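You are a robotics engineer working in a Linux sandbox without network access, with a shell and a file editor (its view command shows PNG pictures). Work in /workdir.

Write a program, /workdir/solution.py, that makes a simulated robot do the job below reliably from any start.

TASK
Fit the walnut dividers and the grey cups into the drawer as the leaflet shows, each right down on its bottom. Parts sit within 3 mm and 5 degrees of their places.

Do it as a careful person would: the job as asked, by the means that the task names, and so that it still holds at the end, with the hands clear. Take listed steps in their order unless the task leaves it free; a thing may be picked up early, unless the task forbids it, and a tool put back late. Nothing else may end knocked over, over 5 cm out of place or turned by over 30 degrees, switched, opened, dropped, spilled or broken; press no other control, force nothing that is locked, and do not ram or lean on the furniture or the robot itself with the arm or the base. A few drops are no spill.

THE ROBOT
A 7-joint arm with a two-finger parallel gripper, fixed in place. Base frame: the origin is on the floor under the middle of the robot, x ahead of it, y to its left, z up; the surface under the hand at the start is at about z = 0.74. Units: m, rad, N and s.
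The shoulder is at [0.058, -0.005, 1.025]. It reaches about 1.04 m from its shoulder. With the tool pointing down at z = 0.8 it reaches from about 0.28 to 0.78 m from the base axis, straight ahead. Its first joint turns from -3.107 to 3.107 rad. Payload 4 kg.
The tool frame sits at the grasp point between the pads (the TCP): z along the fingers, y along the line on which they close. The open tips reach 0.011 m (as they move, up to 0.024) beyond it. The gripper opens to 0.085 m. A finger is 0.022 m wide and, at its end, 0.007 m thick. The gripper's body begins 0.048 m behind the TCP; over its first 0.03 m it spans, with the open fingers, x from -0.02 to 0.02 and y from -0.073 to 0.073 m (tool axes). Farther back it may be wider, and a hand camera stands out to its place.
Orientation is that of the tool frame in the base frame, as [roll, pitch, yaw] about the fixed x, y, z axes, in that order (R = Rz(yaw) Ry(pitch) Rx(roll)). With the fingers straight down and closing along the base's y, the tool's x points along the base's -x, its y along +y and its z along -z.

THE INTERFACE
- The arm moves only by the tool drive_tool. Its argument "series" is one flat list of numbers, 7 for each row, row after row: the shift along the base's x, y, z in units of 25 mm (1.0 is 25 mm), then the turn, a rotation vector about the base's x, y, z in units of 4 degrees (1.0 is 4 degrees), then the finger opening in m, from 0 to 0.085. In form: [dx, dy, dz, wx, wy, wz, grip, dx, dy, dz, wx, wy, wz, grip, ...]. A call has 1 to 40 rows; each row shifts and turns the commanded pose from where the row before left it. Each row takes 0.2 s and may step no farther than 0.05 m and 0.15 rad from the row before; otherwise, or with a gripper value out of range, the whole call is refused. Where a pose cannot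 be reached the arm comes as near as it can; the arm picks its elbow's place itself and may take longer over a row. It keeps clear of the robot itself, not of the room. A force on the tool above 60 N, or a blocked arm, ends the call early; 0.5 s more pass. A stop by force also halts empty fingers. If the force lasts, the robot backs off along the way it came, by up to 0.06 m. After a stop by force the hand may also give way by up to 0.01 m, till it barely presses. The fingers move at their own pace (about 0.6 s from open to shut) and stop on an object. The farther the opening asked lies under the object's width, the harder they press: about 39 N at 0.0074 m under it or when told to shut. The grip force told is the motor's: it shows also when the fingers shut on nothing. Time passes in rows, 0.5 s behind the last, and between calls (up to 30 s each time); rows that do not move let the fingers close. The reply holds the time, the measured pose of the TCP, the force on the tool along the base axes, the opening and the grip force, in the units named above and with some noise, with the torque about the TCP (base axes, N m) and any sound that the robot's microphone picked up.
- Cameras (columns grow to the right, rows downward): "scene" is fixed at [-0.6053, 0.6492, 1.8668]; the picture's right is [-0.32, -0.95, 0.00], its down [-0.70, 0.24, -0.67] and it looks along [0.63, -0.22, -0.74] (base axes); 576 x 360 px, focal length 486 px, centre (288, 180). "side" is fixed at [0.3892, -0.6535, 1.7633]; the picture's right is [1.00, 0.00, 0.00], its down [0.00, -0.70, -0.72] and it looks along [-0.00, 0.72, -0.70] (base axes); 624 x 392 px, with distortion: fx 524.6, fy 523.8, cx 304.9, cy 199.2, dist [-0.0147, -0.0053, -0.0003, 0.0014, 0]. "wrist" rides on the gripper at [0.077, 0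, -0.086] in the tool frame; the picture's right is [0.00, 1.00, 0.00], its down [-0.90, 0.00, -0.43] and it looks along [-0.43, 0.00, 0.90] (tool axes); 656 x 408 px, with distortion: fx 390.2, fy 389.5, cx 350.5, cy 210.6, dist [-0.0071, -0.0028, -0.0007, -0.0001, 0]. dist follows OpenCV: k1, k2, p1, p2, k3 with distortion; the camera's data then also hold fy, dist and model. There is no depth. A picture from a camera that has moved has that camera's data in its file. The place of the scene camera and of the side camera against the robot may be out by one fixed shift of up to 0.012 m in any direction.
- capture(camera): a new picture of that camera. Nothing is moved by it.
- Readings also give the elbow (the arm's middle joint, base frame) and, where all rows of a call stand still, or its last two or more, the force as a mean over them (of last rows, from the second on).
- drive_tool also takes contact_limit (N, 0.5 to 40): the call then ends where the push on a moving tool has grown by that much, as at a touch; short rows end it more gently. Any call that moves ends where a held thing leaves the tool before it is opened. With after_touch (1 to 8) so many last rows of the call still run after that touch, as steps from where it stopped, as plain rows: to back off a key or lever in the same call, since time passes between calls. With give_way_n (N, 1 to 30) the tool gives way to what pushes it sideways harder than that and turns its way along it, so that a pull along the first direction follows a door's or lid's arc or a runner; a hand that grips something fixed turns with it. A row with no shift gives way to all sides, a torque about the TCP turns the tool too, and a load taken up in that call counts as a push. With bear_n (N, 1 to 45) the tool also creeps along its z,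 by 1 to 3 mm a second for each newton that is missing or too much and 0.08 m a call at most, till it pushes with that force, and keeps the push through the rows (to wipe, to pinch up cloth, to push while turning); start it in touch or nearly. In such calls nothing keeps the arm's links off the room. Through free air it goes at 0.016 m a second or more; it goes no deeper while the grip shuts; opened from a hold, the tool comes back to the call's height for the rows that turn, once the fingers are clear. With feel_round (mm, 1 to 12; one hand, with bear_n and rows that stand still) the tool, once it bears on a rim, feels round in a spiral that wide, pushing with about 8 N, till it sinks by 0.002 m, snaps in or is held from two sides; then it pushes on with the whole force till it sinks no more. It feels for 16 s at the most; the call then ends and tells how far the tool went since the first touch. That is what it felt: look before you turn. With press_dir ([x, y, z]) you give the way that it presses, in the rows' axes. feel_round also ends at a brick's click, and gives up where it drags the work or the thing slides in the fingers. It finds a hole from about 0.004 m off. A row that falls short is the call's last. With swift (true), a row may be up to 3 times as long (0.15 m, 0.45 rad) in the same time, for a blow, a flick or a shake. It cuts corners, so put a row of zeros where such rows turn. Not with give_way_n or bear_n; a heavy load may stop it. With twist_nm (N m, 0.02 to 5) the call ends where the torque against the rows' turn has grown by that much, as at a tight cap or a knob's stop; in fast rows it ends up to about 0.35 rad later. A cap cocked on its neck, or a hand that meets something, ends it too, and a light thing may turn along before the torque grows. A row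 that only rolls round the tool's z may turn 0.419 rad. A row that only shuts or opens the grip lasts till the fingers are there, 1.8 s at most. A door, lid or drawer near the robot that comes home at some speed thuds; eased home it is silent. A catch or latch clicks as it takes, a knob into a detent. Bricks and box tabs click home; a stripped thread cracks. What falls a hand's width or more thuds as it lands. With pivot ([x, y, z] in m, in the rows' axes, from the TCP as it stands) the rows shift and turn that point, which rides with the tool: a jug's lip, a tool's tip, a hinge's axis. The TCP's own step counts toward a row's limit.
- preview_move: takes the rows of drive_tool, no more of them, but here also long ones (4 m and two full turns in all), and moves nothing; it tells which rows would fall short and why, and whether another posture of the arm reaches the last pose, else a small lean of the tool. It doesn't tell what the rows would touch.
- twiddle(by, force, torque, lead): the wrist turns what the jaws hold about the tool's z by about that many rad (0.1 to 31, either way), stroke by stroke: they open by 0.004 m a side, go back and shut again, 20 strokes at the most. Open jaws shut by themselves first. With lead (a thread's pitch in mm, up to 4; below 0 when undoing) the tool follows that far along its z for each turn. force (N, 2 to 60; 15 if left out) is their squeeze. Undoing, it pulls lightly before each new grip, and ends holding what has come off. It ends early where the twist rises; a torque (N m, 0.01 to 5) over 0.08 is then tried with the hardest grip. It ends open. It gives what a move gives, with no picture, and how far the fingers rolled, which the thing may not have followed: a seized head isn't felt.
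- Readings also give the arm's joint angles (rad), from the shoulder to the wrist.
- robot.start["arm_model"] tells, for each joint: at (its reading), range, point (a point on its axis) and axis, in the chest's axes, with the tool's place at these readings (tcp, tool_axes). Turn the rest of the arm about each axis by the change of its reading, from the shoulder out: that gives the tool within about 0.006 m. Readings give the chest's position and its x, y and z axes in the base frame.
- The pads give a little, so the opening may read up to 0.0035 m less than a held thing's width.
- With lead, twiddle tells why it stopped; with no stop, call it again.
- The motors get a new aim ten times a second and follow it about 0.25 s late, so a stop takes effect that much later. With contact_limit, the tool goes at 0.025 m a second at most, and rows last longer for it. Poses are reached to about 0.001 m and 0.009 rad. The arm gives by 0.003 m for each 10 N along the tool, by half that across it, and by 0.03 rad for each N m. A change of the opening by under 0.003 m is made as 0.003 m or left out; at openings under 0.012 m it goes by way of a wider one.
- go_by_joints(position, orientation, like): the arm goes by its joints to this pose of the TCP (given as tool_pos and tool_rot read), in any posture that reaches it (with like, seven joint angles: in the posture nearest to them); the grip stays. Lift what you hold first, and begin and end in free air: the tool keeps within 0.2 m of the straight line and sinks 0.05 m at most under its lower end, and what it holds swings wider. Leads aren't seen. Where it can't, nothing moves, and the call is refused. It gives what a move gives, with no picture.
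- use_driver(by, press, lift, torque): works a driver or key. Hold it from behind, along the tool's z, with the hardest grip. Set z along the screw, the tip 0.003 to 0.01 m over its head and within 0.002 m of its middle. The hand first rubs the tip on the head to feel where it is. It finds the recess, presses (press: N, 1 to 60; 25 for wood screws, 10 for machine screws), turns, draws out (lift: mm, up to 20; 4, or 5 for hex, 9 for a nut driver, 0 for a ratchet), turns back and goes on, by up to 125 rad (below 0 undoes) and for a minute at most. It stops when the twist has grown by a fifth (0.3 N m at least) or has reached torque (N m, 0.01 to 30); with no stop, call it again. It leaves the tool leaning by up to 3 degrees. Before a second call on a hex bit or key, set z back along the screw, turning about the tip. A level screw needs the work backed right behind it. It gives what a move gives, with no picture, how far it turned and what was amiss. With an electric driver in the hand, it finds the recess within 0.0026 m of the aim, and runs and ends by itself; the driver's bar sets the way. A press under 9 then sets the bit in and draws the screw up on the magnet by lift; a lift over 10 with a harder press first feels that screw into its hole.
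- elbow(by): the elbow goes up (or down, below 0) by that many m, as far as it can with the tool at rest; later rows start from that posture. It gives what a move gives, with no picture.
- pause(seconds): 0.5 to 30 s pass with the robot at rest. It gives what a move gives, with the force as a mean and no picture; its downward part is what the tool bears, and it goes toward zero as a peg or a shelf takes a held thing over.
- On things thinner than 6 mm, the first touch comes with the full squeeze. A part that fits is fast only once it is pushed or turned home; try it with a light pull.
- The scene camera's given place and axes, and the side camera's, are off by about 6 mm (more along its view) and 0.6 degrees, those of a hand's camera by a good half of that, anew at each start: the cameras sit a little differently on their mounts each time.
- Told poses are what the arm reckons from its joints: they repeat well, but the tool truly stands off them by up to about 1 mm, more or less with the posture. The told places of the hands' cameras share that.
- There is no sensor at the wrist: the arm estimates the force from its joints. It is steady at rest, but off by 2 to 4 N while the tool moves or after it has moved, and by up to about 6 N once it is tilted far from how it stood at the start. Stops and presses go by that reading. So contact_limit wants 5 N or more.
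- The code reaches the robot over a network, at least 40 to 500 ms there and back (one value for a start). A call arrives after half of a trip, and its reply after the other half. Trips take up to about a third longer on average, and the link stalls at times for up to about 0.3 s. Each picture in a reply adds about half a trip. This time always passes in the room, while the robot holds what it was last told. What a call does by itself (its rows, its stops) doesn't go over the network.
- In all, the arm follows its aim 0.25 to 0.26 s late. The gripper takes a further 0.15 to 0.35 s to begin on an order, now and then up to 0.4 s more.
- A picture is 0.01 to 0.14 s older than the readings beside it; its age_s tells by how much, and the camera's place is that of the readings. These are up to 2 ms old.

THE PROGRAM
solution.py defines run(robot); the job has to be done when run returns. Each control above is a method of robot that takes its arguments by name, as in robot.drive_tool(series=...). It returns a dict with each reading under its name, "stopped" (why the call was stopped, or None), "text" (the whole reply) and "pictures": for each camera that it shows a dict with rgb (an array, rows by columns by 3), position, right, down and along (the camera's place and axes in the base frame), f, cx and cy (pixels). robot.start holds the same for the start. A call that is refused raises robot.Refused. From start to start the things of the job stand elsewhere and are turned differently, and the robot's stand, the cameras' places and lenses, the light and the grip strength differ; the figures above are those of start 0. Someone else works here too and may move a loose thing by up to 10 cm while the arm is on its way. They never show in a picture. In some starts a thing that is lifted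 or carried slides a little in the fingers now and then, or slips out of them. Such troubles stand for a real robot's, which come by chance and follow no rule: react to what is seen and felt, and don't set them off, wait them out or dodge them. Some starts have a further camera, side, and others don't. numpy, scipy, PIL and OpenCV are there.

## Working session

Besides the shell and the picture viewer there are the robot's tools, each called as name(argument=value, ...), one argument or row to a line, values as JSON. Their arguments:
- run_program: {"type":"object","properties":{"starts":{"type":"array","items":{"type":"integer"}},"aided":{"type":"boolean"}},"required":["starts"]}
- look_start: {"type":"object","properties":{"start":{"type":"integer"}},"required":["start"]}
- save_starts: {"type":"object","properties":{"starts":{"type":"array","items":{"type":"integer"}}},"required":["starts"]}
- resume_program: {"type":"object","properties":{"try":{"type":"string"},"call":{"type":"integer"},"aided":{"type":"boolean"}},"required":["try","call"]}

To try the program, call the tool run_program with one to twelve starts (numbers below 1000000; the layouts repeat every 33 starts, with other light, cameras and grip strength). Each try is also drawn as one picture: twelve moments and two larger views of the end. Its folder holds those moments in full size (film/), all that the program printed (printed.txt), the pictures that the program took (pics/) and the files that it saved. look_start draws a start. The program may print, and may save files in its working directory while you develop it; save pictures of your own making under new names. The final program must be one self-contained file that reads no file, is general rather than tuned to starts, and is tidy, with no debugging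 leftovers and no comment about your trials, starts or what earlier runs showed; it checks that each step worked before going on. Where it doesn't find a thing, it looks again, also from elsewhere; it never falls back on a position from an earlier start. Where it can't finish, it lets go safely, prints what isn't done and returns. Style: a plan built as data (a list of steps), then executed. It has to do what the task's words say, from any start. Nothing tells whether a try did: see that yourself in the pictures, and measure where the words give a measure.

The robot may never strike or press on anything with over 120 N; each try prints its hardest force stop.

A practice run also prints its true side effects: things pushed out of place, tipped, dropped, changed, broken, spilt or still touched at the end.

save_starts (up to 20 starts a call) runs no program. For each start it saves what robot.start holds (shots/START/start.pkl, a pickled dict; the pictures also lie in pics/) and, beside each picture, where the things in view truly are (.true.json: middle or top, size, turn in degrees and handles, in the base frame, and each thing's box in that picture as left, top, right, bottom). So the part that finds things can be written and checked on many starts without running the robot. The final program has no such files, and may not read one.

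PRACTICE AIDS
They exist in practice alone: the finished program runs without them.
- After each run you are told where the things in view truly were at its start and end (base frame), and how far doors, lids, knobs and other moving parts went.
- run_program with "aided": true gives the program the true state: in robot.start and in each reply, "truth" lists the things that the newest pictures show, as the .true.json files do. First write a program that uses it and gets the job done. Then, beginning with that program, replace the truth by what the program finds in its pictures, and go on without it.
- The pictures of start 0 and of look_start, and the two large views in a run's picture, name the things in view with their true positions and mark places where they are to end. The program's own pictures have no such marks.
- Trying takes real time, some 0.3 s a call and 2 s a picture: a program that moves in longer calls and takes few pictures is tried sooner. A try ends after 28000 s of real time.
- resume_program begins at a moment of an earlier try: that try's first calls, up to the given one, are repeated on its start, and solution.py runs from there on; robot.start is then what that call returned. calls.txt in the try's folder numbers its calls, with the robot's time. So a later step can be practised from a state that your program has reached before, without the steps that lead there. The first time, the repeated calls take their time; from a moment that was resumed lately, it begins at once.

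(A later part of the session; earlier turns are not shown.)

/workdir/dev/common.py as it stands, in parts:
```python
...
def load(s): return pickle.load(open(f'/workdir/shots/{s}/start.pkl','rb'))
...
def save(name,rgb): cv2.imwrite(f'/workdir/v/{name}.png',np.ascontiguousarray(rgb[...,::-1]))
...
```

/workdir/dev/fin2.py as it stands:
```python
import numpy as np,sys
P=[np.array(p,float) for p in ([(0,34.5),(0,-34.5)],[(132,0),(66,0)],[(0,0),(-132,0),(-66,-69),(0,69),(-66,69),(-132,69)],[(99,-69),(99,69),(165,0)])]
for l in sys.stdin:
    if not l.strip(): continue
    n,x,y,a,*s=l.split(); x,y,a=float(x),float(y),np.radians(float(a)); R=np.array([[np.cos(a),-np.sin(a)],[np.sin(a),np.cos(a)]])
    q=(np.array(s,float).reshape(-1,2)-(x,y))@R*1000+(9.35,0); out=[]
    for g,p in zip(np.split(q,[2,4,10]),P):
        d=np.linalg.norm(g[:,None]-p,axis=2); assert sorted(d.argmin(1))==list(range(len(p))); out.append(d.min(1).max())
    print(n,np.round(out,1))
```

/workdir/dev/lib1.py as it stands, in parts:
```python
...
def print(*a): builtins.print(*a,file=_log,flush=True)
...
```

run_program(
  starts=[771,772,773,774,775,776,777,778,779,780,781,782],
  aided=false,
)

```text
start 771: the program ran to its end; ended at 678 s after 337 calls; force stops 0; side effects: none; picture: runs/072_start771/film.png
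truly, at the start (base frame, m): long divider middle [0.599, 0.074, 0.77], turned -101.0 degrees; long divider middle [0.638, 0.067, 0.77], turned -101.0 degrees; notched crossbar middle [0.494, 0.34, 0.77], turned -96.0 degrees; notched crossbar middle [0.49, 0.298, 0.77], turned -96.0 degrees; short divider middle [0.416, -0.224, 0.77], turned -88.0 degrees; short divider middle [0.417, -0.269, 0.77], turned -88.0 degrees; short divider middle [0.419, -0.313, 0.77], turned -88.0 degrees; short divider middle [0.507, -0.256, 0.77], turned -56.0 degrees; short divider middle [0.532, -0.293, 0.77], turned -56.0 degrees; short divider middle [0.557, -0.33, 0.77], turned -56.0 degrees; square cup middle [0.336, 0.398, 0.769], turned -172.0 degrees; square cup middle [0.62, 0.544, 0.769], turned 0.0 degrees; square cup middle [0.457, 0.428, 0.769], turned -144.0 degrees; grooved drawer middle [0.415, 0.045, 0.786], turned -90.0 degrees; long slotted block middle [0.619, 0.071, 0.751], turned -11.0 degrees; narrow slotted block middle [0.492, 0.319, 0.751], turned -96.0 degrees
truly, at the end (base frame, m): long divider middle [0.45, 0.055, 0.771], turned -90.0 degrees; long divider middle [0.38, 0.055, 0.771], turned -90.0 degrees; notched crossbar middle [0.415, -0.011, 0.771], turned -90.0 degrees; notched crossbar middle [0.415, -0.077, 0.771], turned -90.0 degrees; short divider middle [0.415, 0.055, 0.771], turned -90.0 degrees; short divider middle [0.415, 0.187, 0.771], turned -90.0 degrees; short divider middle [0.346, 0.121, 0.771], turned -90.0 degrees; short divider middle [0.484, 0.055, 0.771], turned -90.0 degrees; short divider middle [0.484, 0.121, 0.771], turned -90.0 degrees; short divider middle [0.484, 0.187, 0.771], turned -90.0 degrees; square cup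 middle [0.346, -0.044, 0.778], turned 90.0 degrees; square cup middle [0.415, -0.109, 0.778], turned 179.0 degrees; square cup middle [0.484, -0.044, 0.778], turned -180.0 degrees; grooved drawer middle [0.415, 0.045, 0.786], turned -90.0 degrees; wide slotted block middle [0.417, -0.269, 0.751], turned -88.0 degrees; wide slotted block middle [0.532, -0.293, 0.751], turned -55.0 degrees
Setback with a crossbar of panel 3: the crossbar did not come up: stopped in row 8: the held thing left the tool; the commanded pose is now the measured one.

start 772: the program ran to its end; ended at 579 s after 304 calls; force stops 0; side effects: none; picture: runs/072_start772/film.png
truly, at the start (base frame, m): long divider middle [0.371, 0.515, 0.77], turned -45.0 degrees; long divider middle [0.399, 0.544, 0.77], turned -45.0 degrees; notched crossbar middle [0.066, 0.635, 0.77], turned -61.0 degrees; notched crossbar middle [0.086, 0.599, 0.77], turned -61.0 degrees; short divider middle [0.459, 0.121, 0.77], turned -8.0 degrees; short divider middle [0.503, 0.114, 0.77], turned -8.0 degrees; short divider middle [0.548, 0.108, 0.77], turned -8.0 degrees; short divider middle [0.588, 0.363, 0.77], turned -44.0 degrees; short divider middle [0.621, 0.332, 0.77], turned -44.0 degrees; short divider middle [0.653, 0.3, 0.77], turned -44.0 degrees; square cup middle [-0.043, 0.522, 0.769], turned 134.0 degrees; square cup middle [-0.116, 0.663, 0.769], turned -166.0 degrees; square cup middle [-0.003, 0.688, 0.769], turned 96.0 degrees; grooved drawer middle [0.261, 0.396, 0.786], turned -45.0 degrees; wide slotted block middle [0.503, 0.114, 0.751], turned -8.0 degrees; long slotted block middle [0.385, 0.529, 0.751], turned 45.0 degrees
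truly, at the end (base frame, m): long divider middle [0.279, 0.428, 0.771], turned -45.0 degrees; long divider middle [0.23, 0.379, 0.771], turned -45.0 degrees; notched crossbar middle [0.301, 0.357, 0.771], turned -45.0 degrees; notched crossbar middle [0.348, 0.31, 0.771], turned -45.0 degrees; short divider middle [0.255, 0.403, 0.771], turned -45.0 degrees; short divider middle [0.161, 0.496, 0.771], turned -45.0 degrees; short divider middle [0.304, 0.452, 0.771], turned -45.0 degrees; short divider middle [0.159, 0.401, 0.771], turned -45.0 degrees; short divider middle [0.256, 0.499, 0.771], turned -45.0 degrees; short divider middle [0.21, 0.546, 0.771], turned -45.0 degrees; square cup middle [0.275, 0.284, 0.778], turned 45.0 degrees; square cup middle [0.375, 0.382, 0.778], turned 135.0 degrees; square cup middle [0.37, 0.287, 0.778], turned -46.0 degrees; grooved drawer middle [0.261, 0.396, 0.786], turned -45.0 degrees; wide slotted block middle [0.502, 0.115, 0.751], turned -7.0 degrees; long slotted block middle [0.384, 0.529, 0.751], turned 46.0 degrees

start 773: the program ran to its end; ended at 650 s after 311 calls; force stops 0; side effects: none; picture: runs/072_start773/film.png
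truly, at the start (base frame, m): long divider middle [0.468, 0.451, 0.77], turned -39.0 degrees; long divider middle [0.493, 0.482, 0.77], turned -39.0 degrees; notched crossbar middle [0.107, 0.609, 0.77], turned -45.0 degrees; notched crossbar middle [0.136, 0.579, 0.77], turned -45.0 degrees; short divider middle [0.492, 0.138, 0.77], turned -72.0 degrees; short divider middle [0.506, 0.095, 0.77], turned -72.0 degrees; short divider middle [0.521, 0.052, 0.77], turned -72.0 degrees; short divider middle [0.577, 0.235, 0.77], turned -51.0 degrees; short divider middle [0.605, 0.2, 0.77], turned -51.0 degrees; short divider middle [0.633, 0.165, 0.77], turned -51.0 degrees; square cup middle [0.005, 0.626, 0.769], turned 142.0 degrees; square cup middle [-0.111, 0.63, 0.769], turned -121.0 degrees; square cup middle [0.143, 0.772, 0.769], turned -177.0 degrees; wide slotted block middle [0.506, 0.095, 0.751], turned -72.0 degrees; wide slotted block middle [0.605, 0.2, 0.751], turned -51.0 degrees; grooved drawer middle [0.296, 0.361, 0.786], turned -45.0 degrees
truly, at the end (base frame, m): long divider middle [0.314, 0.392, 0.771], turned -45.0 degrees; long divider middle [0.265, 0.343, 0.771], turned -45.0 degrees; notched crossbar middle [0.337, 0.322, 0.771], turned -45.0 degrees; notched crossbar middle [0.383, 0.275, 0.771], turned -45.0 degrees; short divider middle [0.29, 0.368, 0.771], turned -45.0 degrees; short divider middle [0.196, 0.461, 0.771], turned -45.0 degrees; short divider middle [0.194, 0.366, 0.771], turned -45.0 degrees; short divider middle [0.339, 0.417, 0.771], turned -45.0 degrees; short divider middle [0.292, 0.463, 0.771], turned -45.0 degrees; short divider middle [0.245, 0.51, 0.771], turned -45.0 degrees; square cup middle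 [0.312, 0.25, 0.778], turned 135.0 degrees; square cup middle [0.407, 0.347, 0.778], turned 134.0 degrees; square cup middle [0.407, 0.25, 0.778], turned 45.0 degrees; grooved drawer middle [0.296, 0.361, 0.786], turned -45.0 degrees; wide slotted block middle [0.506, 0.096, 0.751], turned -72.0 degrees; wide slotted block middle [0.605, 0.2, 0.751], turned -51.0 degrees

start 774: the program ran to its end; ended at 596 s after 300 calls; force stops 0; side effects: none; picture: runs/072_start774/film.png
truly, at the start (base frame, m): long divider middle [0.559, -0.366, 0.77], turned -143.0 degrees; long divider middle [0.583, -0.398, 0.77], turned -143.0 degrees; notched crossbar middle [0.69, -0.07, 0.77], turned -120.0 degrees; notched crossbar middle [0.669, -0.106, 0.77], turned -120.0 degrees; short divider middle [0.178, -0.477, 0.77], turned -126.0 degrees; short divider middle [0.151, -0.514, 0.77], turned -126.0 degrees; short divider middle [0.125, -0.55, 0.77], turned -126.0 degrees; short divider middle [0.308, -0.574, 0.77], turned -111.0 degrees; short divider middle [0.292, -0.616, 0.77], turned -111.0 degrees; short divider middle [0.276, -0.658, 0.77], turned -111.0 degrees; square cup middle [0.607, 0.072, 0.769], turned 55.0 degrees; square cup middle [0.746, 0.05, 0.769], turned 20.0 degrees; square cup middle [0.921, -0.061, 0.769], turned 64.0 degrees; grooved drawer middle [0.396, -0.261, 0.786], turned -135.0 degrees; long slotted block middle [0.571, -0.382, 0.751], turned -53.0 degrees; wide slotted block middle [0.151, -0.514, 0.751], turned -126.0 degrees
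truly, at the end (base frame, m): long divider middle [0.427, -0.279, 0.771], turned -135.0 degrees; long divider middle [0.378, -0.23, 0.771], turned -135.0 degrees; notched crossbar middle [0.356, -0.301, 0.771], turned -135.0 degrees; notched crossbar middle [0.31, -0.348, 0.771], turned -135.0 degrees; short divider middle [0.403, -0.254, 0.771], turned -135.0 degrees; short divider middle [0.496, -0.161, 0.771], turned -135.0 degrees; short divider middle [0.4, -0.159, 0.771], turned -135.0 degrees; short divider middle [0.452, -0.304, 0.771], turned -135.0 degrees; short divider middle [0.498, -0.257, 0.771], turned -135.0 degrees; short divider middle [0.545, -0.21, 0.771], turned -135.0 degrees; square cup middle [0.284, -0.276, 0.778], turned 45.0 degrees; square cup middle [0.382, -0.374, 0.778], turned -44.0 degrees; square cup middle [0.286, -0.372, 0.778], turned -44.0 degrees; grooved drawer middle [0.396, -0.261, 0.786], turned -135.0 degrees; wide slotted block middle [0.152, -0.512, 0.751], turned -125.0 degrees; wide slotted block middle [0.292, -0.615, 0.751], turned -110.0 degrees

start 775: the program ran to its end; ended at 613 s after 317 calls; force stops 0; side effects: none; picture: runs/072_start775/film.png
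truly, at the start (base frame, m): long divider middle [0.464, 0.538, 0.77], turned -52.0 degrees; long divider middle [0.495, 0.562, 0.77], turned -52.0 degrees; notched crossbar middle [0.152, 0.69, 0.77], turned -38.0 degrees; notched crossbar middle [0.185, 0.664, 0.77], turned -38.0 degrees; short divider middle [0.513, 0.183, 0.77], turned -47.0 degrees; short divider middle [0.544, 0.15, 0.77], turned -47.0 degrees; short divider middle [0.574, 0.117, 0.77], turned -47.0 degrees; short divider middle [0.658, 0.271, 0.77], turned -67.0 degrees; short divider middle [0.676, 0.23, 0.77], turned -67.0 degrees; short divider middle [0.693, 0.188, 0.77], turned -67.0 degrees; square cup middle [-0.011, 0.813, 0.769], turned 36.0 degrees; square cup middle [0.086, 0.725, 0.769], turned -46.0 degrees; square cup middle [0.256, 0.851, 0.769], turned -172.0 degrees; grooved drawer middle [0.332, 0.396, 0.786], turned -45.0 degrees; long slotted block middle [0.48, 0.55, 0.751], turned 38.0 degrees
truly, at the end (base frame, m): long divider middle [0.35, 0.428, 0.771], turned -45.0 degrees; long divider middle [0.301, 0.379, 0.771], turned -45.0 degrees; notched crossbar middle [0.372, 0.357, 0.771], turned -45.0 degrees; notched crossbar middle [0.418, 0.31, 0.771], turned -45.0 degrees; short divider middle [0.325, 0.403, 0.771], turned -45.0 degrees; short divider middle [0.232, 0.497, 0.771], turned -45.0 degrees; short divider middle [0.229, 0.401, 0.771], turned -45.0 degrees; short divider middle [0.374, 0.452, 0.771], turned -45.0 degrees; short divider middle [0.327, 0.498, 0.771], turned -45.0 degrees; short divider middle [0.281, 0.545, 0.771], turned -45.0 degrees; square cup middle [0.445, 0.382, 0.778], turned -45.0 degrees; square cup middle [0.346, 0.285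, 0.778], turned -46.0 degrees; square cup middle [0.441, 0.287, 0.778], turned 45.0 degrees; grooved drawer middle [0.332, 0.396, 0.786], turned -45.0 degrees; wide slotted block middle [0.544, 0.15, 0.751], turned -47.0 degrees; wide slotted block middle [0.676, 0.23, 0.751], turned -67.0 degrees

start 776: the program ran to its end; ended at 666 s after 309 calls; force stops 0; side effects: none; picture: runs/072_start776/film.png
truly, at the start (base frame, m): long divider middle [0.482, 0.499, 0.77], turned -55.0 degrees; long divider middle [0.515, 0.522, 0.77], turned -55.0 degrees; notched crossbar middle [0.139, 0.685, 0.77], turned -39.0 degrees; notched crossbar middle [0.172, 0.659, 0.77], turned -39.0 degrees; short divider middle [0.505, 0.166, 0.77], turned -43.0 degrees; short divider middle [0.538, 0.135, 0.77], turned -43.0 degrees; short divider middle [0.571, 0.105, 0.77], turned -43.0 degrees; short divider middle [0.59, 0.209, 0.77], turned -23.0 degrees; short divider middle [0.632, 0.192, 0.77], turned -23.0 degrees; short divider middle [0.673, 0.174, 0.77], turned -23.0 degrees; square cup middle [0.015, 0.59, 0.769], turned -34.0 degrees; square cup middle [0.029, 0.78, 0.769], turned 164.0 degrees; square cup middle [0.224, 0.832, 0.769], turned -50.0 degrees; wide slotted block middle [0.538, 0.135, 0.751], turned -43.0 degrees; grooved drawer middle [0.332, 0.396, 0.786], turned -45.0 degrees; wide slotted block middle [0.632, 0.192, 0.751], turned -23.0 degrees
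truly, at the end (base frame, m): long divider middle [0.349, 0.427, 0.771], turned -45.0 degrees; long divider middle [0.3, 0.379, 0.771], turned -45.0 degrees; notched crossbar middle [0.371, 0.356, 0.771], turned -45.0 degrees; notched crossbar middle [0.418, 0.31, 0.771], turned -45.0 degrees; short divider middle [0.325, 0.403, 0.771], turned -45.0 degrees; short divider middle [0.231, 0.496, 0.771], turned -45.0 degrees; short divider middle [0.229, 0.401, 0.771], turned -45.0 degrees; short divider middle [0.374, 0.452, 0.771], turned -45.0 degrees; short divider middle [0.327, 0.499, 0.771], turned -45.0 degrees; short divider middle [0.281, 0.546, 0.771], turned -45.0 degrees; square cup middle [0.346, 0.286, 0.778], turned -45.0 degrees; square cup middle [0.444, 0.382, 0.778], turned 135.0 degrees; square cup middle [0.442, 0.286, 0.778], turned -135.0 degrees; grooved drawer middle [0.332, 0.396, 0.786], turned -45.0 degrees; wide slotted block middle [0.538, 0.136, 0.751], turned -43.0 degrees; wide slotted block middle [0.631, 0.192, 0.751], turned -22.0 degrees

start 777: the program ran to its end; ended at 579 s after 304 calls; force stops 0; side effects: none; picture: runs/072_start777/film.png
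truly, at the start (base frame, m): long divider middle [0.577, 0.019, 0.77], turned -92.0 degrees; long divider middle [0.617, 0.018, 0.77], turned -92.0 degrees; notched crossbar middle [0.501, 0.445, 0.77], turned -78.0 degrees; notched crossbar middle [0.51, 0.404, 0.77], turned -78.0 degrees; short divider middle [0.328, -0.159, 0.77], turned -56.0 degrees; short divider middle [0.354, -0.196, 0.77], turned -56.0 degrees; short divider middle [0.379, -0.233, 0.77], turned -56.0 degrees; short divider middle [0.505, -0.144, 0.77], turned -104.0 degrees; short divider middle [0.494, -0.187, 0.77], turned -104.0 degrees; short divider middle [0.483, -0.231, 0.77], turned -104.0 degrees; square cup middle [0.293, 0.627, 0.769], turned 110.0 degrees; square cup middle [0.552, 0.525, 0.769], turned -70.0 degrees; square cup middle [0.387, 0.63, 0.769], turned 25.0 degrees; long slotted block middle [0.597, 0.019, 0.751], turned -2.0 degrees; grooved drawer middle [0.415, 0.145, 0.786], turned -90.0 degrees; wide slotted block middle [0.494, -0.187, 0.751], turned -104.0 degrees
truly, at the end (base frame, m): long divider middle [0.45, 0.155, 0.771], turned -90.0 degrees; long divider middle [0.381, 0.155, 0.771], turned -90.0 degrees; notched crossbar middle [0.415, 0.089, 0.771], turned -90.0 degrees; notched crossbar middle [0.415, 0.023, 0.771], turned -90.0 degrees; short divider middle [0.415, 0.287, 0.771], turned -90.0 degrees; short divider middle [0.484, 0.221, 0.771], turned -90.0 degrees; short divider middle [0.484, 0.287, 0.771], turned -90.0 degrees; short divider middle [0.415, 0.155, 0.771], turned -90.0 degrees; short divider middle [0.346, 0.221, 0.771], turned -90.0 degrees; short divider middle [0.484, 0.155, 0.771], turned -90.0 degrees; square cup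 middle [0.346, 0.056, 0.778], turned -1.0 degrees; square cup middle [0.485, 0.056, 0.778], turned -90.0 degrees; square cup middle [0.417, -0.011, 0.778], turned -90.0 degrees; grooved drawer middle [0.415, 0.145, 0.786], turned -90.0 degrees; long slotted block middle [0.595, 0.019, 0.751], turned -2.0 degrees; wide slotted block middle [0.353, -0.196, 0.751], turned -56.0 degrees

start 778: the program ran to its end; ended at 659 s after 342 calls; force stops 0; side effects: none; picture: runs/072_start778/film.png
truly, at the start (base frame, m): long divider middle [0.761, 0.018, 0.77], turned -81.0 degrees; long divider middle [0.801, 0.024, 0.77], turned -81.0 degrees; notched crossbar middle [0.586, 0.406, 0.77], turned -96.0 degrees; notched crossbar middle [0.581, 0.364, 0.77], turned -96.0 degrees; short divider middle [0.54, -0.176, 0.77], turned -88.0 degrees; short divider middle [0.542, -0.221, 0.77], turned -88.0 degrees; short divider middle [0.544, -0.266, 0.77], turned -88.0 degrees; short divider middle [0.657, -0.208, 0.77], turned -100.0 degrees; short divider middle [0.649, -0.252, 0.77], turned -100.0 degrees; short divider middle [0.641, -0.297, 0.77], turned -100.0 degrees; square cup middle [0.48, 0.57, 0.769], turned 148.0 degrees; square cup middle [0.591, 0.514, 0.769], turned 51.0 degrees; square cup middle [0.769, 0.491, 0.769], turned 46.0 degrees; grooved drawer middle [0.565, 0.095, 0.786], turned -90.0 degrees; wide slotted block middle [0.542, -0.221, 0.751], turned -88.0 degrees; long slotted block middle [0.781, 0.021, 0.751], turned 9.0 degrees
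truly, at the end (base frame, m): long divider middle [0.6, 0.105, 0.771], turned -90.0 degrees; long divider middle [0.531, 0.105, 0.771], turned -90.0 degrees; notched crossbar middle [0.565, 0.039, 0.771], turned -90.0 degrees; notched crossbar middle [0.565, -0.027, 0.771], turned -90.0 degrees; short divider middle [0.565, 0.105, 0.771], turned -90.0 degrees; short divider middle [0.565, 0.237, 0.771], turned -90.0 degrees; short divider middle [0.496, 0.171, 0.771], turned -90.0 degrees; short divider middle [0.634, 0.105, 0.771], turned -90.0 degrees; short divider middle [0.634, 0.171, 0.771], turned -90.0 degrees; short divider middle [0.634, 0.237, 0.771], turned -90.0 degrees; square cup middle [0.495, 0.006, 0.778], turned 90.0 degrees; square cup middle [0.633, 0.006, 0.778], turned 1.0 degrees; square cup middle [0.566, -0.06, 0.778], turned -90.0 degrees; grooved drawer middle [0.565, 0.095, 0.786], turned -90.0 degrees; wide slotted block middle [0.542, -0.22, 0.751], turned -88.0 degrees; wide slotted block middle [0.649, -0.252, 0.751], turned -100.0 degrees
Setback with a long divider of panel 2: the long divider did not come up: stopped in row 8: the held thing left the tool; the commanded pose is now the measured one.

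start 779: the program ran to its end; ended at 742 s after 358 calls; force stops 0; side effects: none; picture: runs/072_start779/film.png
truly, at the start (base frame, m): long divider middle [0.588, 0.012, 0.77], turned -93.0 degrees; long divider middle [0.628, 0.01, 0.77], turned -93.0 degrees; notched crossbar middle [0.482, 0.445, 0.77], turned -88.0 degrees; notched crossbar middle [0.483, 0.403, 0.77], turned -88.0 degrees; short divider middle [0.305, -0.187, 0.77], turned -104.0 degrees; short divider middle [0.294, -0.231, 0.77], turned -104.0 degrees; short divider middle [0.283, -0.274, 0.77], turned -104.0 degrees; short divider middle [0.417, -0.246, 0.77], turned -107.0 degrees; short divider middle [0.404, -0.289, 0.77], turned -107.0 degrees; short divider middle [0.39, -0.332, 0.77], turned -107.0 degrees; square cup middle [0.323, 0.518, 0.769], turned -20.0 degrees; square cup middle [0.482, 0.545, 0.769], turned 134.0 degrees; square cup middle [0.609, 0.502, 0.769], turned 7.0 degrees; narrow slotted block middle [0.483, 0.424, 0.751], turned -88.0 degrees; grooved drawer middle [0.415, 0.095, 0.786], turned -90.0 degrees
truly, at the end (base frame, m): long divider middle [0.45, 0.105, 0.771], turned -90.0 degrees; long divider middle [0.381, 0.105, 0.771], turned -90.0 degrees; notched crossbar middle [0.415, 0.039, 0.771], turned -90.0 degrees; notched crossbar middle [0.415, -0.027, 0.771], turned -90.0 degrees; short divider middle [0.415, 0.105, 0.771], turned -90.0 degrees; short divider middle [0.415, 0.237, 0.771], turned -90.0 degrees; short divider middle [0.346, 0.171, 0.771], turned -90.0 degrees; short divider middle [0.484, 0.105, 0.771], turned -90.0 degrees; short divider middle [0.485, 0.171, 0.771], turned -90.0 degrees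; short divider middle [0.484, 0.237, 0.771], turned -90.0 degrees; square cup middle [0.346, 0.007, 0.778], turned -89.0 degrees; square cup middle [0.483, 0.005, 0.778], turned 91.0 degrees; square cup middle [0.415, -0.061, 0.778], turned -90.0 degrees; grooved drawer middle [0.415, 0.096, 0.786], turned -90.0 degrees; long slotted block middle [0.608, 0.011, 0.751], turned -3.0 degrees; wide slotted block middle [0.294, -0.231, 0.751], turned -104.0 degrees
Setback with a short divider of panel 5: the short divider did not come up: stopped in row 8: the held thing left the tool; the commanded pose is now the measured one.
Setback with a short divider of panel 5: the short divider has moved in the fingers.

start 780: the program ran to its end; ended at 607 s after 311 calls; force stops 0; side effects: none; picture: runs/072_start780/film.png
truly, at the start (base frame, m): long divider middle [0.614, 0.191, 0.77], turned -97.0 degrees; long divider middle [0.654, 0.186, 0.77], turned -97.0 degrees; notched crossbar middle [0.486, 0.516, 0.77], turned -104.0 degrees; notched crossbar middle [0.476, 0.475, 0.77], turned -104.0 degrees; short divider middle [0.398, -0.07, 0.77], turned -97.0 degrees; short divider middle [0.392, -0.115, 0.77], turned -97.0 degrees; short divider middle [0.386, -0.159, 0.77], turned -97.0 degrees; short divider middle [0.491, -0.131, 0.77], turned -91.0 degrees; short divider middle [0.491, -0.176, 0.77], turned -91.0 degrees; short divider middle [0.49, -0.221, 0.77], turned -91.0 degrees; square cup middle [0.324, 0.661, 0.769], turned 96.0 degrees; square cup middle [0.323, 0.526, 0.769], turned -26.0 degrees; square cup middle [0.616, 0.654, 0.769], turned -87.0 degrees; wide slotted block middle [0.392, -0.115, 0.751], turned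 -97.0 degrees; wide slotted block middle [0.491, -0.176, 0.751], turned -91.0 degrees; grooved drawer middle [0.415, 0.195, 0.786], turned -90.0 degrees
truly, at the end (base frame, m): long divider middle [0.449, 0.205, 0.771], turned -90.0 degrees; long divider middle [0.38, 0.205, 0.771], turned -90.0 degrees; notched crossbar middle [0.415, 0.139, 0.771], turned -90.0 degrees; notched crossbar middle [0.415, 0.073, 0.771], turned -90.0 degrees; short divider middle [0.483, 0.337, 0.771], turned -90.0 degrees; short divider middle [0.415, 0.205, 0.771], turned -90.0 degrees; short divider middle [0.415, 0.337, 0.771], turned -90.0 degrees; short divider middle [0.346, 0.271, 0.771], turned -90.0 degrees; short divider middle [0.484, 0.205, 0.771], turned -90.0 degrees; short divider middle [0.484, 0.271, 0.771], turned -90.0 degrees; square cup middle [0.484, 0.107, 0.778], turned 0.0 degrees; square cup middle [0.346, 0.106, 0.778], turned -91.0 degrees; square cup middle [0.415, 0.04, 0.778], turned 90.0 degrees; grooved drawer middle [0.415, 0.195, 0.786], turned -90.0 degrees; wide slotted block middle [0.392, -0.114, 0.751], turned -98.0 degrees; wide slotted block middle [0.491, -0.176, 0.751], turned -91.0 degrees

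start 781: the program ran to its end; ended at 798 s after 334 calls; force stops 0; side effects: none; picture: runs/072_start781/film.png
truly, at the start (base frame, m): long divider middle [0.375, 0.513, 0.77], turned -41.0 degrees; long divider middle [0.402, 0.543, 0.77], turned -41.0 degrees; notched crossbar middle [0.051, 0.625, 0.77], turned -42.0 degrees; notched crossbar middle [0.082, 0.597, 0.77], turned -42.0 degrees; short divider middle [0.435, 0.121, 0.77], turned -32.0 degrees; short divider middle [0.473, 0.097, 0.77], turned -32.0 degrees; short divider middle [0.512, 0.073, 0.77], turned -32.0 degrees; short divider middle [0.546, 0.312, 0.77], turned -23.0 degrees; short divider middle [0.588, 0.294, 0.77], turned -23.0 degrees; short divider middle [0.629, 0.276, 0.77], turned -23.0 degrees; square cup middle [-0.075, 0.648, 0.769], turned 174.0 degrees; square cup middle [-0.041, 0.798, 0.769], turned 67.0 degrees; square cup middle [0.154, 0.782, 0.769], turned 144.0 degrees; grooved drawer middle [0.261, 0.396, 0.786], turned -45.0 degrees; narrow slotted block middle [0.067, 0.611, 0.751], turned -42.0 degrees
truly, at the end (base frame, m): long divider middle [0.279, 0.427, 0.771], turned -45.0 degrees; long divider middle [0.23, 0.379, 0.771], turned -45.0 degrees; notched crossbar middle [0.301, 0.357, 0.771], turned -45.0 degrees; notched crossbar middle [0.348, 0.31, 0.771], turned -45.0 degrees; short divider middle [0.254, 0.403, 0.771], turned -45.0 degrees; short divider middle [0.161, 0.496, 0.771], turned -45.0 degrees; short divider middle [0.159, 0.401, 0.771], turned -45.0 degrees; short divider middle [0.209, 0.545, 0.771], turned -45.0 degrees; short divider middle [0.303, 0.452, 0.771], turned -45.0 degrees; short divider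 middle [0.257, 0.499, 0.771], turned -45.0 degrees; square cup middle [0.276, 0.284, 0.778], turned 135.0 degrees; square cup middle [0.37, 0.286, 0.778], turned -45.0 degrees; square cup middle [0.374, 0.382, 0.778], turned 135.0 degrees; grooved drawer middle [0.261, 0.396, 0.786], turned -45.0 degrees; wide slotted block middle [0.473, 0.098, 0.751], turned -31.0 degrees; wide slotted block middle [0.587, 0.294, 0.751], turned -23.0 degrees
Setback with a cup of panel 6: the cup does not stand as it seemed to.

start 782: the program ran to its end; ended at 665 s after 336 calls; force stops 0; side effects: none; picture: runs/072_start782/film.png
truly, at the start (base frame, m): long divider middle [0.385, 0.575, 0.77], turned -47.0 degrees; long divider middle [0.415, 0.603, 0.77], turned -47.0 degrees; notched crossbar middle [0.106, 0.638, 0.77], turned -27.0 degrees; notched crossbar middle [0.143, 0.619, 0.77], turned -27.0 degrees; short divider middle [0.506, 0.202, 0.77], turned -54.0 degrees; short divider middle [0.533, 0.166, 0.77], turned -54.0 degrees; short divider middle [0.559, 0.129, 0.77], turned -54.0 degrees; short divider middle [0.602, 0.294, 0.77], turned -30.0 degrees; short divider middle [0.641, 0.272, 0.77], turned -30.0 degrees; short divider middle [0.68, 0.249, 0.77], turned -30.0 degrees; square cup middle [-0.06, 0.6, 0.769], turned -63.0 degrees; square cup middle [-0.1, 0.717, 0.769], turned 107.0 degrees; square cup middle [0.223, 0.803, 0.769], turned 54.0 degrees; narrow slotted block middle [0.124, 0.628, 0.751], turned -27.0 degrees; grooved drawer middle [0.332, 0.396, 0.786], turned -45.0 degrees; long slotted block middle [0.4, 0.589, 0.751], turned 43.0 degrees
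truly, at the end (base frame, m): long divider middle [0.349, 0.428, 0.771], turned -45.0 degrees; long divider middle [0.301, 0.379, 0.771], turned -45.0 degrees; notched crossbar middle [0.372, 0.357, 0.771], turned -45.0 degrees; notched crossbar middle [0.419, 0.31, 0.771], turned -45.0 degrees; short divider middle [0.28, 0.545, 0.771], turned -45.0 degrees; short divider middle [0.325, 0.403, 0.771], turned -45.0 degrees; short divider middle [0.232, 0.497, 0.771], turned -45.0 degrees; short divider middle [0.327, 0.499, 0.771], turned -45.0 degrees; short divider middle [0.23, 0.401, 0.771], turned -45.0 degrees; short divider middle [0.374, 0.452, 0.771], turned -45.0 degrees; square cup middle [0.347, 0.285, 0.778], turned -134.0 degrees; square cup middle [0.443, 0.382, 0.778], turned 45.0 degrees; square cup middle [0.442, 0.288, 0.778], turned -45.0 degrees; grooved drawer middle [0.332, 0.396, 0.786], turned -45.0 degrees; wide slotted block middle [0.533, 0.166, 0.751], turned -54.0 degrees; wide slotted block middle [0.639, 0.271, 0.751], turned -31.0 degrees
Setback with a crossbar of panel 3: the crossbar does not go in.
```

```bash
cd /workdir; python3 dev/fin2.py <<'E'
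771 0.415 0.045 -90 0.45 0.055 0.38 0.055 0.415 -0.011 0.415 -0.077 0.415 0.055 0.415 0.187 0.346 0.121 0.484 0.055 0.484 0.121 0.484 0.187 0.346 -0.044 0.415 -0.109 0.484 -0.044
772 0.261 0.396 -45 0.279 0.428 0.23 0.379 0.301 0.357 0.348 0.31 0.255 0.403 0.161 0.496 0.304 0.452 0.159 0.401 0.256 0.499 0.21 0.546 0.275 0.284 0.375 0.382 0.37 0.287
773 0.296 0.361 -45 0.314 0.392 0.265 0.343 0.337 0.322 0.383 0.275 0.29 0.368 0.196 0.461 0.194 0.366 0.339 0.417 0.292 0.463 0.245 0.51 0.312 0.25 0.407 0.347 0.407 0.25
774 0.396 -0.261 -135 0.427 -0.279 0.378 -0.23 0.356 -0.301 0.31 -0.348 0.403 -0.254 0.496 -0.161 0.4 -0.159 0.452 -0.304 0.498 -0.257 0.545 -0.21 0.284 -0.276 0.382 -0.374 0.286 -0.372
775 0.332 0.396 -45 0.35 0.428 0.301 0.379 0.372 0.357 0.418 0.31 0.325 0.403 0.232 0.497 0.229 0.401 0.374 0.452 0.327 0.498 0.281 0.545 0.445 0.382 0.346 0.285 0.441 0.287
776 0.332 0.396 -45 0.349 0.427 0.3 0.379 0.371 0.356 0.418 0.31 0.325 0.403 0.231 0.496 0.229 0.401 0.374 0.452 0.327 0.499 0.281 0.546 0.346 0.286 0.444 0.382 0.442 0.286
777 0.415 0.145 -90 0.45 0.155 0.381 0.155 0.415 0.089 0.415 0.023 0.415 0.287 0.484 0.221 0.484 0.287 0.415 0.155 0.346 0.221 0.484 0.155 0.346 0.056 0.485 0.056 0.417 -0.011
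778 0.565 0.095 -90 0.6 0.105 0.531 0.105 0.565 0.039 0.565 -0.027 0.565 0.105 0.565 0.237 0.496 0.171 0.634 0.105 0.634 0.171 0.634 0.237 0.495 0.006 0.633 0.006 0.566 -0.06
779 0.415 0.096 -90 0.45 0.105 0.381 0.105 0.415 0.039 0.415 -0.027 0.415 0.105 0.415 0.237 0.346 0.171 0.484 0.105 0.485 0.171 0.484 0.237 0.346 0.007 0.483 0.005 0.415 -0.061
780 0.415 0.195 -90 0.449 0.205 0.38 0.205 0.415 0.139 0.415 0.073 0.483 0.337 0.415 0.205 0.415 0.337 0.346 0.271 0.484 0.205 0.484 0.271 0.484 0.107 0.346 0.106 0.415 0.04
781 0.261 0.396 -45 0.279 0.427 0.23 0.379 0.301 0.357 0.348 0.31 0.254 0.403 0.161 0.496 0.159 0.401 0.209 0.545 0.303 0.452 0.257 0.499 0.276 0.284 0.37 0.286 0.374 0.382
782 0.332 0.396 -45 0.349 0.428 0.301 0.379 0.372 0.357 0.419 0.31 0.28 0.545 0.325 0.403 0.232 0.497 0.327 0.499 0.23 0.401 0.374 0.452 0.347 0.285 0.443 0.382 0.442 0.288
E
for s in 771 772 773 774 775 776 777 778 779 780 781 782; do echo "== $s"; cat runs/072_start$s/printed.txt; grep -c -i "left the tool" runs/072_start$s/calls.txt; grep -i -c "thud" runs/072_start$s/calls.txt; done
```

```text
771 [0.8 0.7 0.7 1.7]
772 [1.  1.1 1.3 1.9]
773 [0.2 1.4 1.  1.8]
774 [0.2 0.8 1.  1. ]
775 [1.  1.1 1.1 1.5]
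776 [1.3 1.1 1.3 2.3]
777 [0.8 0.7 0.7 2. ]
778 [0.8 0.7 0.7 1.2]
779 [0.6 0.3 1.1 1.7]
780 [0.8 0.7 1.2 1.6]
781 [0.8 1.1 1.1 1.1]
782 [1.3 1.1 1.1 2.1]
== 771
Setback with a crossbar of panel 3: the crossbar did not come up: stopped in row 8: the held thing left the tool; the commanded pose is now the measured one.
0
0
== 772
0
0
== 773
0
0
== 774
0
0
== 775
0
0
== 776
0
0
== 777
0
0
== 778
Setback with a long divider of panel 2: the long divider did not come up: stopped in row 8: the held thing left the tool; the commanded pose is now the measured one.
0
0
== 779
Setback with a short divider of panel 5: the short divider did not come up: stopped in row 8: the held thing left the tool; the commanded pose is now the measured one.
Setback with a short divider of panel 5: the short divider has moved in the fingers.
0
0
== 780
0
0
== 781
Setback with a cup of panel 6: the cup does not stand as it seemed to.
0
0
== 782
Setback with a crossbar of panel 3: the crossbar does not go in.
0
0
```

View /workdir/runs/072_start782/film.png

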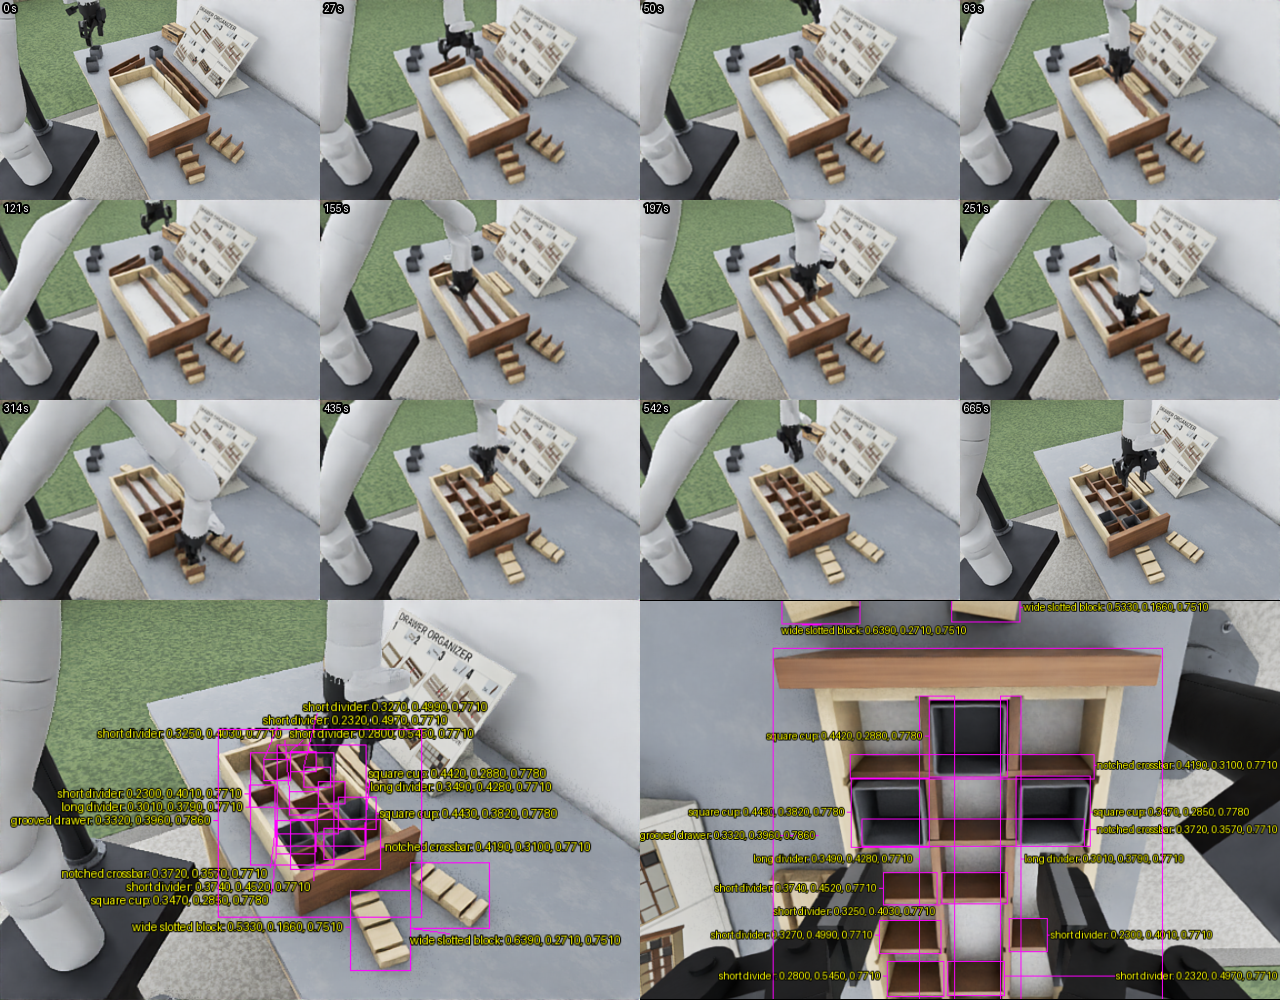

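```bash
cd /workdir; ls runs/072_start782 | head -20; awk 'NR>=85 && NR<=150' runs/072_start782/calls.txt | cut -c1-200; grep -n "does not go in" -B30 -A8 solution.py | sed -n 1,140p
```

```text
calls.txt
film
film.png
pics
printed.txt
solution.py
85 170.7 s drive_tool
86 174.6 s drive_tool
87 174.8 s capture
88 176.4 s drive_tool
89 177.3 s go_by_joints
90 180.4 s drive_tool
91 180.5 s capture
92 182.2 s drive_tool
93 183.3 s drive_tool
94 184.2 s go_by_joints
95 187.2 s drive_tool
96 187.4 s capture
97 189.3 s drive_tool
98 193.0 s drive_tool
99 193.2 s capture
100 197.0 s drive_tool
101 198.5 s drive_tool
102 200.2 s go_by_joints
103 204.3 s drive_tool
104 204.5 s capture
105 205.5 s go_by_joints
106 207.0 s drive_tool
107 211.0 s drive_tool
108 212.4 s drive_tool
109 213.7 s drive_tool
110 217.2 s drive_tool
111 217.4 s capture
112 222.5 s drive_tool
113 222.6 s capture
114 224.6 s drive_tool
115 224.8 s capture
116 227.2 s drive_tool
117 229.5 s drive_tool
118 231.1 s drive_tool
119 233.4 s drive_tool
120 237.3 s drive_tool
121 237.5 s capture
122 239.1 s drive_tool
123 240.0 s go_by_joints
124 243.1 s drive_tool
125 243.2 s capture
126 247.5 s drive_tool
127 247.6 s capture
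128 251.1 s drive_tool
129 253.6 s drive_tool
130 254.8 s drive_tool
131 256.3 s drive_tool
132 260.2 s drive_tool
133 261.4 s drive_tool
134 265.6 s drive_tool
135 265.8 s capture
136 267.8 s drive_tool
137 267.9 s capture
138 270.4 s drive_tool
139 272.6 s drive_tool
140 274.1 s drive_tool
141 276.3 s drive_tool
142 280.2 s drive_tool
143 280.4 s capture
144 282.1 s drive_tool
145 283.0 s go_by_joints
146 286.1 s drive_tool
147 286.3 s capture
148 290.6 s drive_tool
149 290.8 s capture
150 294.7 s drive_tool
1181-        aside = self.seen[1, 3] - self.held[1, 3]
1182-        self.seen = pose(y=-aside) @ self.seen
1183-        return aside
1184-
1185-    def settle(self, view):
1186-        """Takes in how the part has moved since a grasp of any sort."""
1187-        _, across, ahead = self.grasp.grip[:3, :3].T
1188-        if width_of(self.kind, self.grasp.grip) < 0.02 and ahead[2] < -0.5:
1189-            depth = -self.compare(view, self.SLIDES)[1][2]
1190-            return self.slide(depth * (depth > 3 * MM))
1191-        starts = [twist(np.r_[ahead * depth * MM, across * angle * DEG])
1192-                  for depth, angle in lattice((0, 6, 12), (0, -10, 10))]
1193-        match, change = self.compare(view, ((3, 3, 3, 5, 5, 5), starts))
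1194-        if match > 0.6:
1195-            self.held = self.seen = self.moved(self.seen, twist(change))
1196-
1197-    def follow(self, view, others):
1198-        """Takes in a slide or a swivel since the last picture."""
1199-        (match, swivel), (rival, slide) = (self.compare(view, m, others) for m in (self.SWIVELS, self.SLIDES))
1200-        if slide[2] < -2 * MM and rival > match - 0.03 and (rival > match + 0.05 or abs(swivel[4]) > 1.5 * DEG):
1201-            self.slide(-slide[2])
1202-            self.seen = self.moved(self.seen, twist(slide))
1203-            if rival < match + 0.05:
1204-                raise Trouble(f"the {self.kind} has moved in the fingers")
1205-        else:
1206-            self.held = self.moved(self.held, pitched(swivel[4]))
1207-            self.seen = self.moved(self.seen, twist(swivel))
1208-
1209-
1210-GENTLE = 7                  # N
1211:# Where to try next if a part does not go in: mm away from the end that was held up, and mm across.
1212-OFFSETS = [(0, 0), (0.7, 0), (0.3, 0.8), (0.3, -0.8), (1.5, 0), (0.7, 1.5), (0.7, -1.5)]
1213-RUB = [(0, 0), (1, 0), (1, 1), (0, 1), (-1, 1), (-1, 0), (-1, -1), (0, -1), (1, -1), (0, 0),
1214-       (-1, 1), (-1, -1), (0, 0), (1, 1), (0, 0)]
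1215-
1216-
1217-def ledges(step):
1218-    """The heights of a part's bottom at which it has to slip into grooves, notches or a cell."""
1219-    if step.kind == "long divider":
--
1316-            return high < level
1317-        self.arm.line(raised(self.arm.aim, -4 * MM), MM, contact_limit=GENTLE)
1318-        self.watch()
1319-        sinks = self.ends().max() < high - 2.5 * MM and self.load.slid == before.slid
1320-        if sinks:
1321-            self.load.held, self.load.seen = before.held, before.seen
1322-        return sinks
1323-
1324-    def clear(self, ledge):
1325-        """Gets both ends past a ledge. A picture may make too much of a slide, so a slid part goes deeper."""
1326-        first, held_up = ledge == self.ledges[0], 0
1327-        base = 0.6 * MM * self.inward if first else self.shift
1328-        for away, across in OFFSETS:
1329-            self.shift = base + np.array([-held_up * away, across]) * MM
1330-            if first:
1331-                self.line_up(ledge + self.margin)
1332-            below = ledge - min(self.load.slid, 4 * MM)
1333-            self.push(ledge, below)
1334-            if self.is_under(below - self.depth / 2 - 0.5 * MM):
1335-                self.shift = self.shift - 0.6 * MM * self.inward * first
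1336-                return
1337-            slope = np.diff(self.ends())[0]
1338-            held_up = np.sign(slope) * (abs(slope) > self.depth / 2)
1339-            swivel = abs(untwist(inv(self.unslid) @ self.load.held)[4])
1340-            if first:
1341-                self.arm.line(raised(self.arm.aim, ledge + self.margin - self.ends().min()), 6 * MM)
1342-            elif swivel > 4 * DEG:
1343-                break
1344-            else:
1345-                self.arm.line(raised(self.arm.aim, 4 * MM))
1346:        raise Trouble(f"the {self.load.kind} does not go in")
1347-
1348-    def sink(self):
1349-        """Down till the part meets the floor, or as far as the fingers may go. If it sticks, it is set level again."""
1350-        for away in (1.1, 0.6, 0.6, 0.6):           # mm from the end that rubs in its groove
1351-            lowest = FLOOR - self.load.slid + (self.load.grasp.spare or -3 * MM)
1352-            near = min(FLOOR + 16 * MM, self.height())
1353-            rows = [self.at(height) for height in np.arange(lowest, near, 1.5 * MM)[::-1]]
1354-            self.arm.drive(self.arm.rows_to(self.at(near), 4 * MM) + rows, contact_limit=GENTLE)
```

```bash
cd /workdir; sed -n 1,110p solution.py; grep -n -i -E "start [0-9]|trial|debug|truth|open\(|imwrite|pickle|\.save" solution.py
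```

```text
"""Fits the walnut dividers and the grey cups into the drawer, as the leaflet shows.

Poses are 4 x 4 matrices in the base frame. The drawer's frame lies on the table under the middle
of its hollow, with x toward the walnut front. A part's frame lies in the middle of its bottom,
with x along its length and y across the two faces that the fingers take.
"""
import re
from collections import namedtuple
from contextlib import suppress
from copy import copy

import cv2
import numpy as np
from numpy.linalg import inv, norm
from scipy.ndimage import binary_closing, gaussian_filter, label, map_coordinates, minimum_filter
from scipy.optimize import least_squares
from scipy.spatial import cKDTree
from scipy.spatial.transform import Rotation

MM = 0.001
DEG = np.pi / 180
RANDOM = np.random.default_rng(0)

# ---------------------------------------------------------------------------------- the plan

Step = namedtuple("Step", "panel kind x y turn")    # place in the drawer: mm, mm, degrees

PLAN = [
    Step(2, "long divider", 0, 34.5, 0),
    Step(2, "long divider", 0, -34.5, 0),
    Step(3, "crossbar", 132, 0, 90),
    Step(3, "crossbar", 66, 0, 90),
    Step(4, "short divider", 0, 0, 90),
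    Step(4, "short divider", -132, 0, 90),
    Step(4, "short divider", -66, -69, 90),
    Step(5, "short divider", 0, 69, 90),
    Step(5, "short divider", -66, 69, 90),
    Step(5, "short divider", -132, 69, 90),
    Step(6, "cup", 99, -69, 0),
    Step(6, "cup", 99, 69, 0),
    Step(6, "cup", 165, 0, 0),
]


# ------------------------------------------------------------------------------------- poses

def pose(x=0.0, y=0.0, z=0.0, yaw=0.0):
    return twist([x, y, z, 0, 0, yaw])


def twist(six):
    """The pose with this shift and this rotation vector."""
    T = np.eye(4)
    T[:3, :3] = Rotation.from_rotvec(six[3:]).as_matrix()
    T[:3, 3] = six[:3]
    return T


def untwist(T):
    return np.r_[T[:3, 3], Rotation.from_matrix(T[:3, :3]).as_rotvec()]


def pitched(angle):
    return twist([0, 0, 0, 0, angle, 0])


def rolled(angle):
    return twist([0, 0, 0, angle, 0, 0])


def about(pivot, change):
    """The motion that is this change in the pivot's frame."""
    return pivot @ change @ inv(pivot)


def raised(T, height):
    return pose(z=height) @ T


def carry(T, points):
    return np.asarray(points, float) @ T[:3, :3].T + T[:3, 3]


def yaw_of(T):
    return np.arctan2(T[1, 0], T[0, 0])


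def levelled(T, z):
    return pose(*T[:2, 3], z, yaw_of(T))


def wrap(angle, period=2 * np.pi):
    return (angle + period / 2) % period - period / 2


def lattice(*axes):
    """All combinations of the given coordinates, one point a row."""
    return np.stack(np.meshgrid(*axes, indexing="ij"), -1).reshape(-1, len(axes))


# ------------------------------------------------------------------------------------ shapes

class Solid:
    """A body of boxes less cut-outs, each given as x0, x1, y0, y1, z0, z1 in mm."""

    def __init__(self, boxes, cuts=()):
        boxes, cuts = (np.array(b, float).reshape(-1, 3, 2) * MM for b in (boxes, cuts))
        self.bounds = np.c_[boxes[:, :, 0].min(0), boxes[:, :, 1].max(0)]
        self.middle, self.size = self.bounds.mean(1), np.ptp(self.bounds, axis=1)
        planes = [np.unique(np.concatenate([boxes, cuts])[:, k].round(7)) for k in range(3)]
```

```bash
cd /workdir; ls runs/072_start782/pics | grep png | sed -n 20,60p | tr '\n' ' '; python3 - <<'E'
import json,glob
from PIL import Image, ImageDraw
fs=sorted(glob.glob('runs/072_start782/pics/*wrist.png'))
print(len(fs))
for i,f in enumerate(fs[20:50]):
    j=json.load(open(f.replace('.png','.json')))
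    print(i+20,f.split('/')[-1],[round(x,4) for x in j['position']])
E
```

```text
052_wrist.png 060_wrist.png 065_wrist.png 075_wrist.png 078_wrist.png 085_wrist.png 090_wrist.png 100_wrist.png 102_wrist.png 110_wrist.png 114_wrist.png 120_wrist.png 123_wrist.png 129_wrist.png 137_wrist.png 140_wrist.png 142_wrist.png 149_wrist.png 153_wrist.png 155_wrist.png 165_wrist.png 167_wrist.png 174_wrist.png 178_wrist.png 180_wrist.png 189_wrist.png 196_wrist.png 200_wrist.png 209_wrist.png 216_wrist.png 220_wrist.png 229_wrist.png 236_wrist.png 240_wrist.png 242_wrist.png 251_wrist.png 258_wrist.png 262_wrist.png 264_wrist.png 273_wrist.png 279_wrist.png 75
20 078_wrist.png [0.2091, 0.7324, 1.055]
21 085_wrist.png [0.2466, 0.4319, 0.9688]
22 090_wrist.png [0.2466, 0.4319, 0.9221]
23 100_wrist.png [0.264, 0.6967, 1.0403]
24 102_wrist.png [0.2033, 0.7464, 0.9942]
25 110_wrist.png [0.4733, 0.3645, 0.968]
26 114_wrist.png [0.4726, 0.3637, 0.9288]
27 120_wrist.png [0.4691, 0.3611, 0.932]
28 123_wrist.png [0.4691, 0.3608, 0.92]
29 129_wrist.png [0.1808, 0.6933, 0.9146]
30 137_wrist.png [0.3249, 0.4166, 1.2048]
31 140_wrist.png [0.2632, 0.6954, 1.0398]
32 142_wrist.png [0.2019, 0.7456, 0.9933]
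33 149_wrist.png [0.4721, 0.3635, 0.967]
34 153_wrist.png [0.4724, 0.3644, 0.9261]
35 155_wrist.png [0.4728, 0.3646, 0.8883]
36 165_wrist.png [0.2267, 0.7152, 1.0394]
37 167_wrist.png [0.1649, 0.758, 0.9951]
38 174_wrist.png [0.4268, 0.4104, 0.9689]
39 178_wrist.png [0.4259, 0.4113, 0.9275]
40 180_wrist.png [0.4259, 0.4112, 0.8904]
41 189_wrist.png [0.5852, 0.2125, 0.9442]
42 196_wrist.png [0.3795, 0.4579, 0.9646]
43 200_wrist.png [0.3799, 0.4581, 0.9146]
44 209_wrist.png [0.6123, 0.1766, 0.9445]
45 216_wrist.png [0.2872, 0.5508, 0.9656]
46 220_wrist.png [0.2866, 0.5506, 0.9148]
47 229_wrist.png [0.6691, 0.3362, 0.944]
48 236_wrist.png [0.2839, 0.4565, 0.9657]
49 240_wrist.png [0.2841, 0.4563, 0.9313]
```

```bash
cd /workdir; python3 - <<'E'
from PIL import Image, ImageDraw
names=['110','114','120','123','129','137']
W,H=656,408
im=Image.new('RGB',(2*W,3*H))
for i,n in enumerate(names):
    p=Image.open(f'runs/072_start782/pics/{n}_wrist.png').convert('RGB'); ImageDraw.Draw(p).text((5,5),n,fill='yellow')
    im.paste(p,((i%2)*W,(i//2)*H))
im.save('v/m782.png')
E
```

```text
(no output)
```

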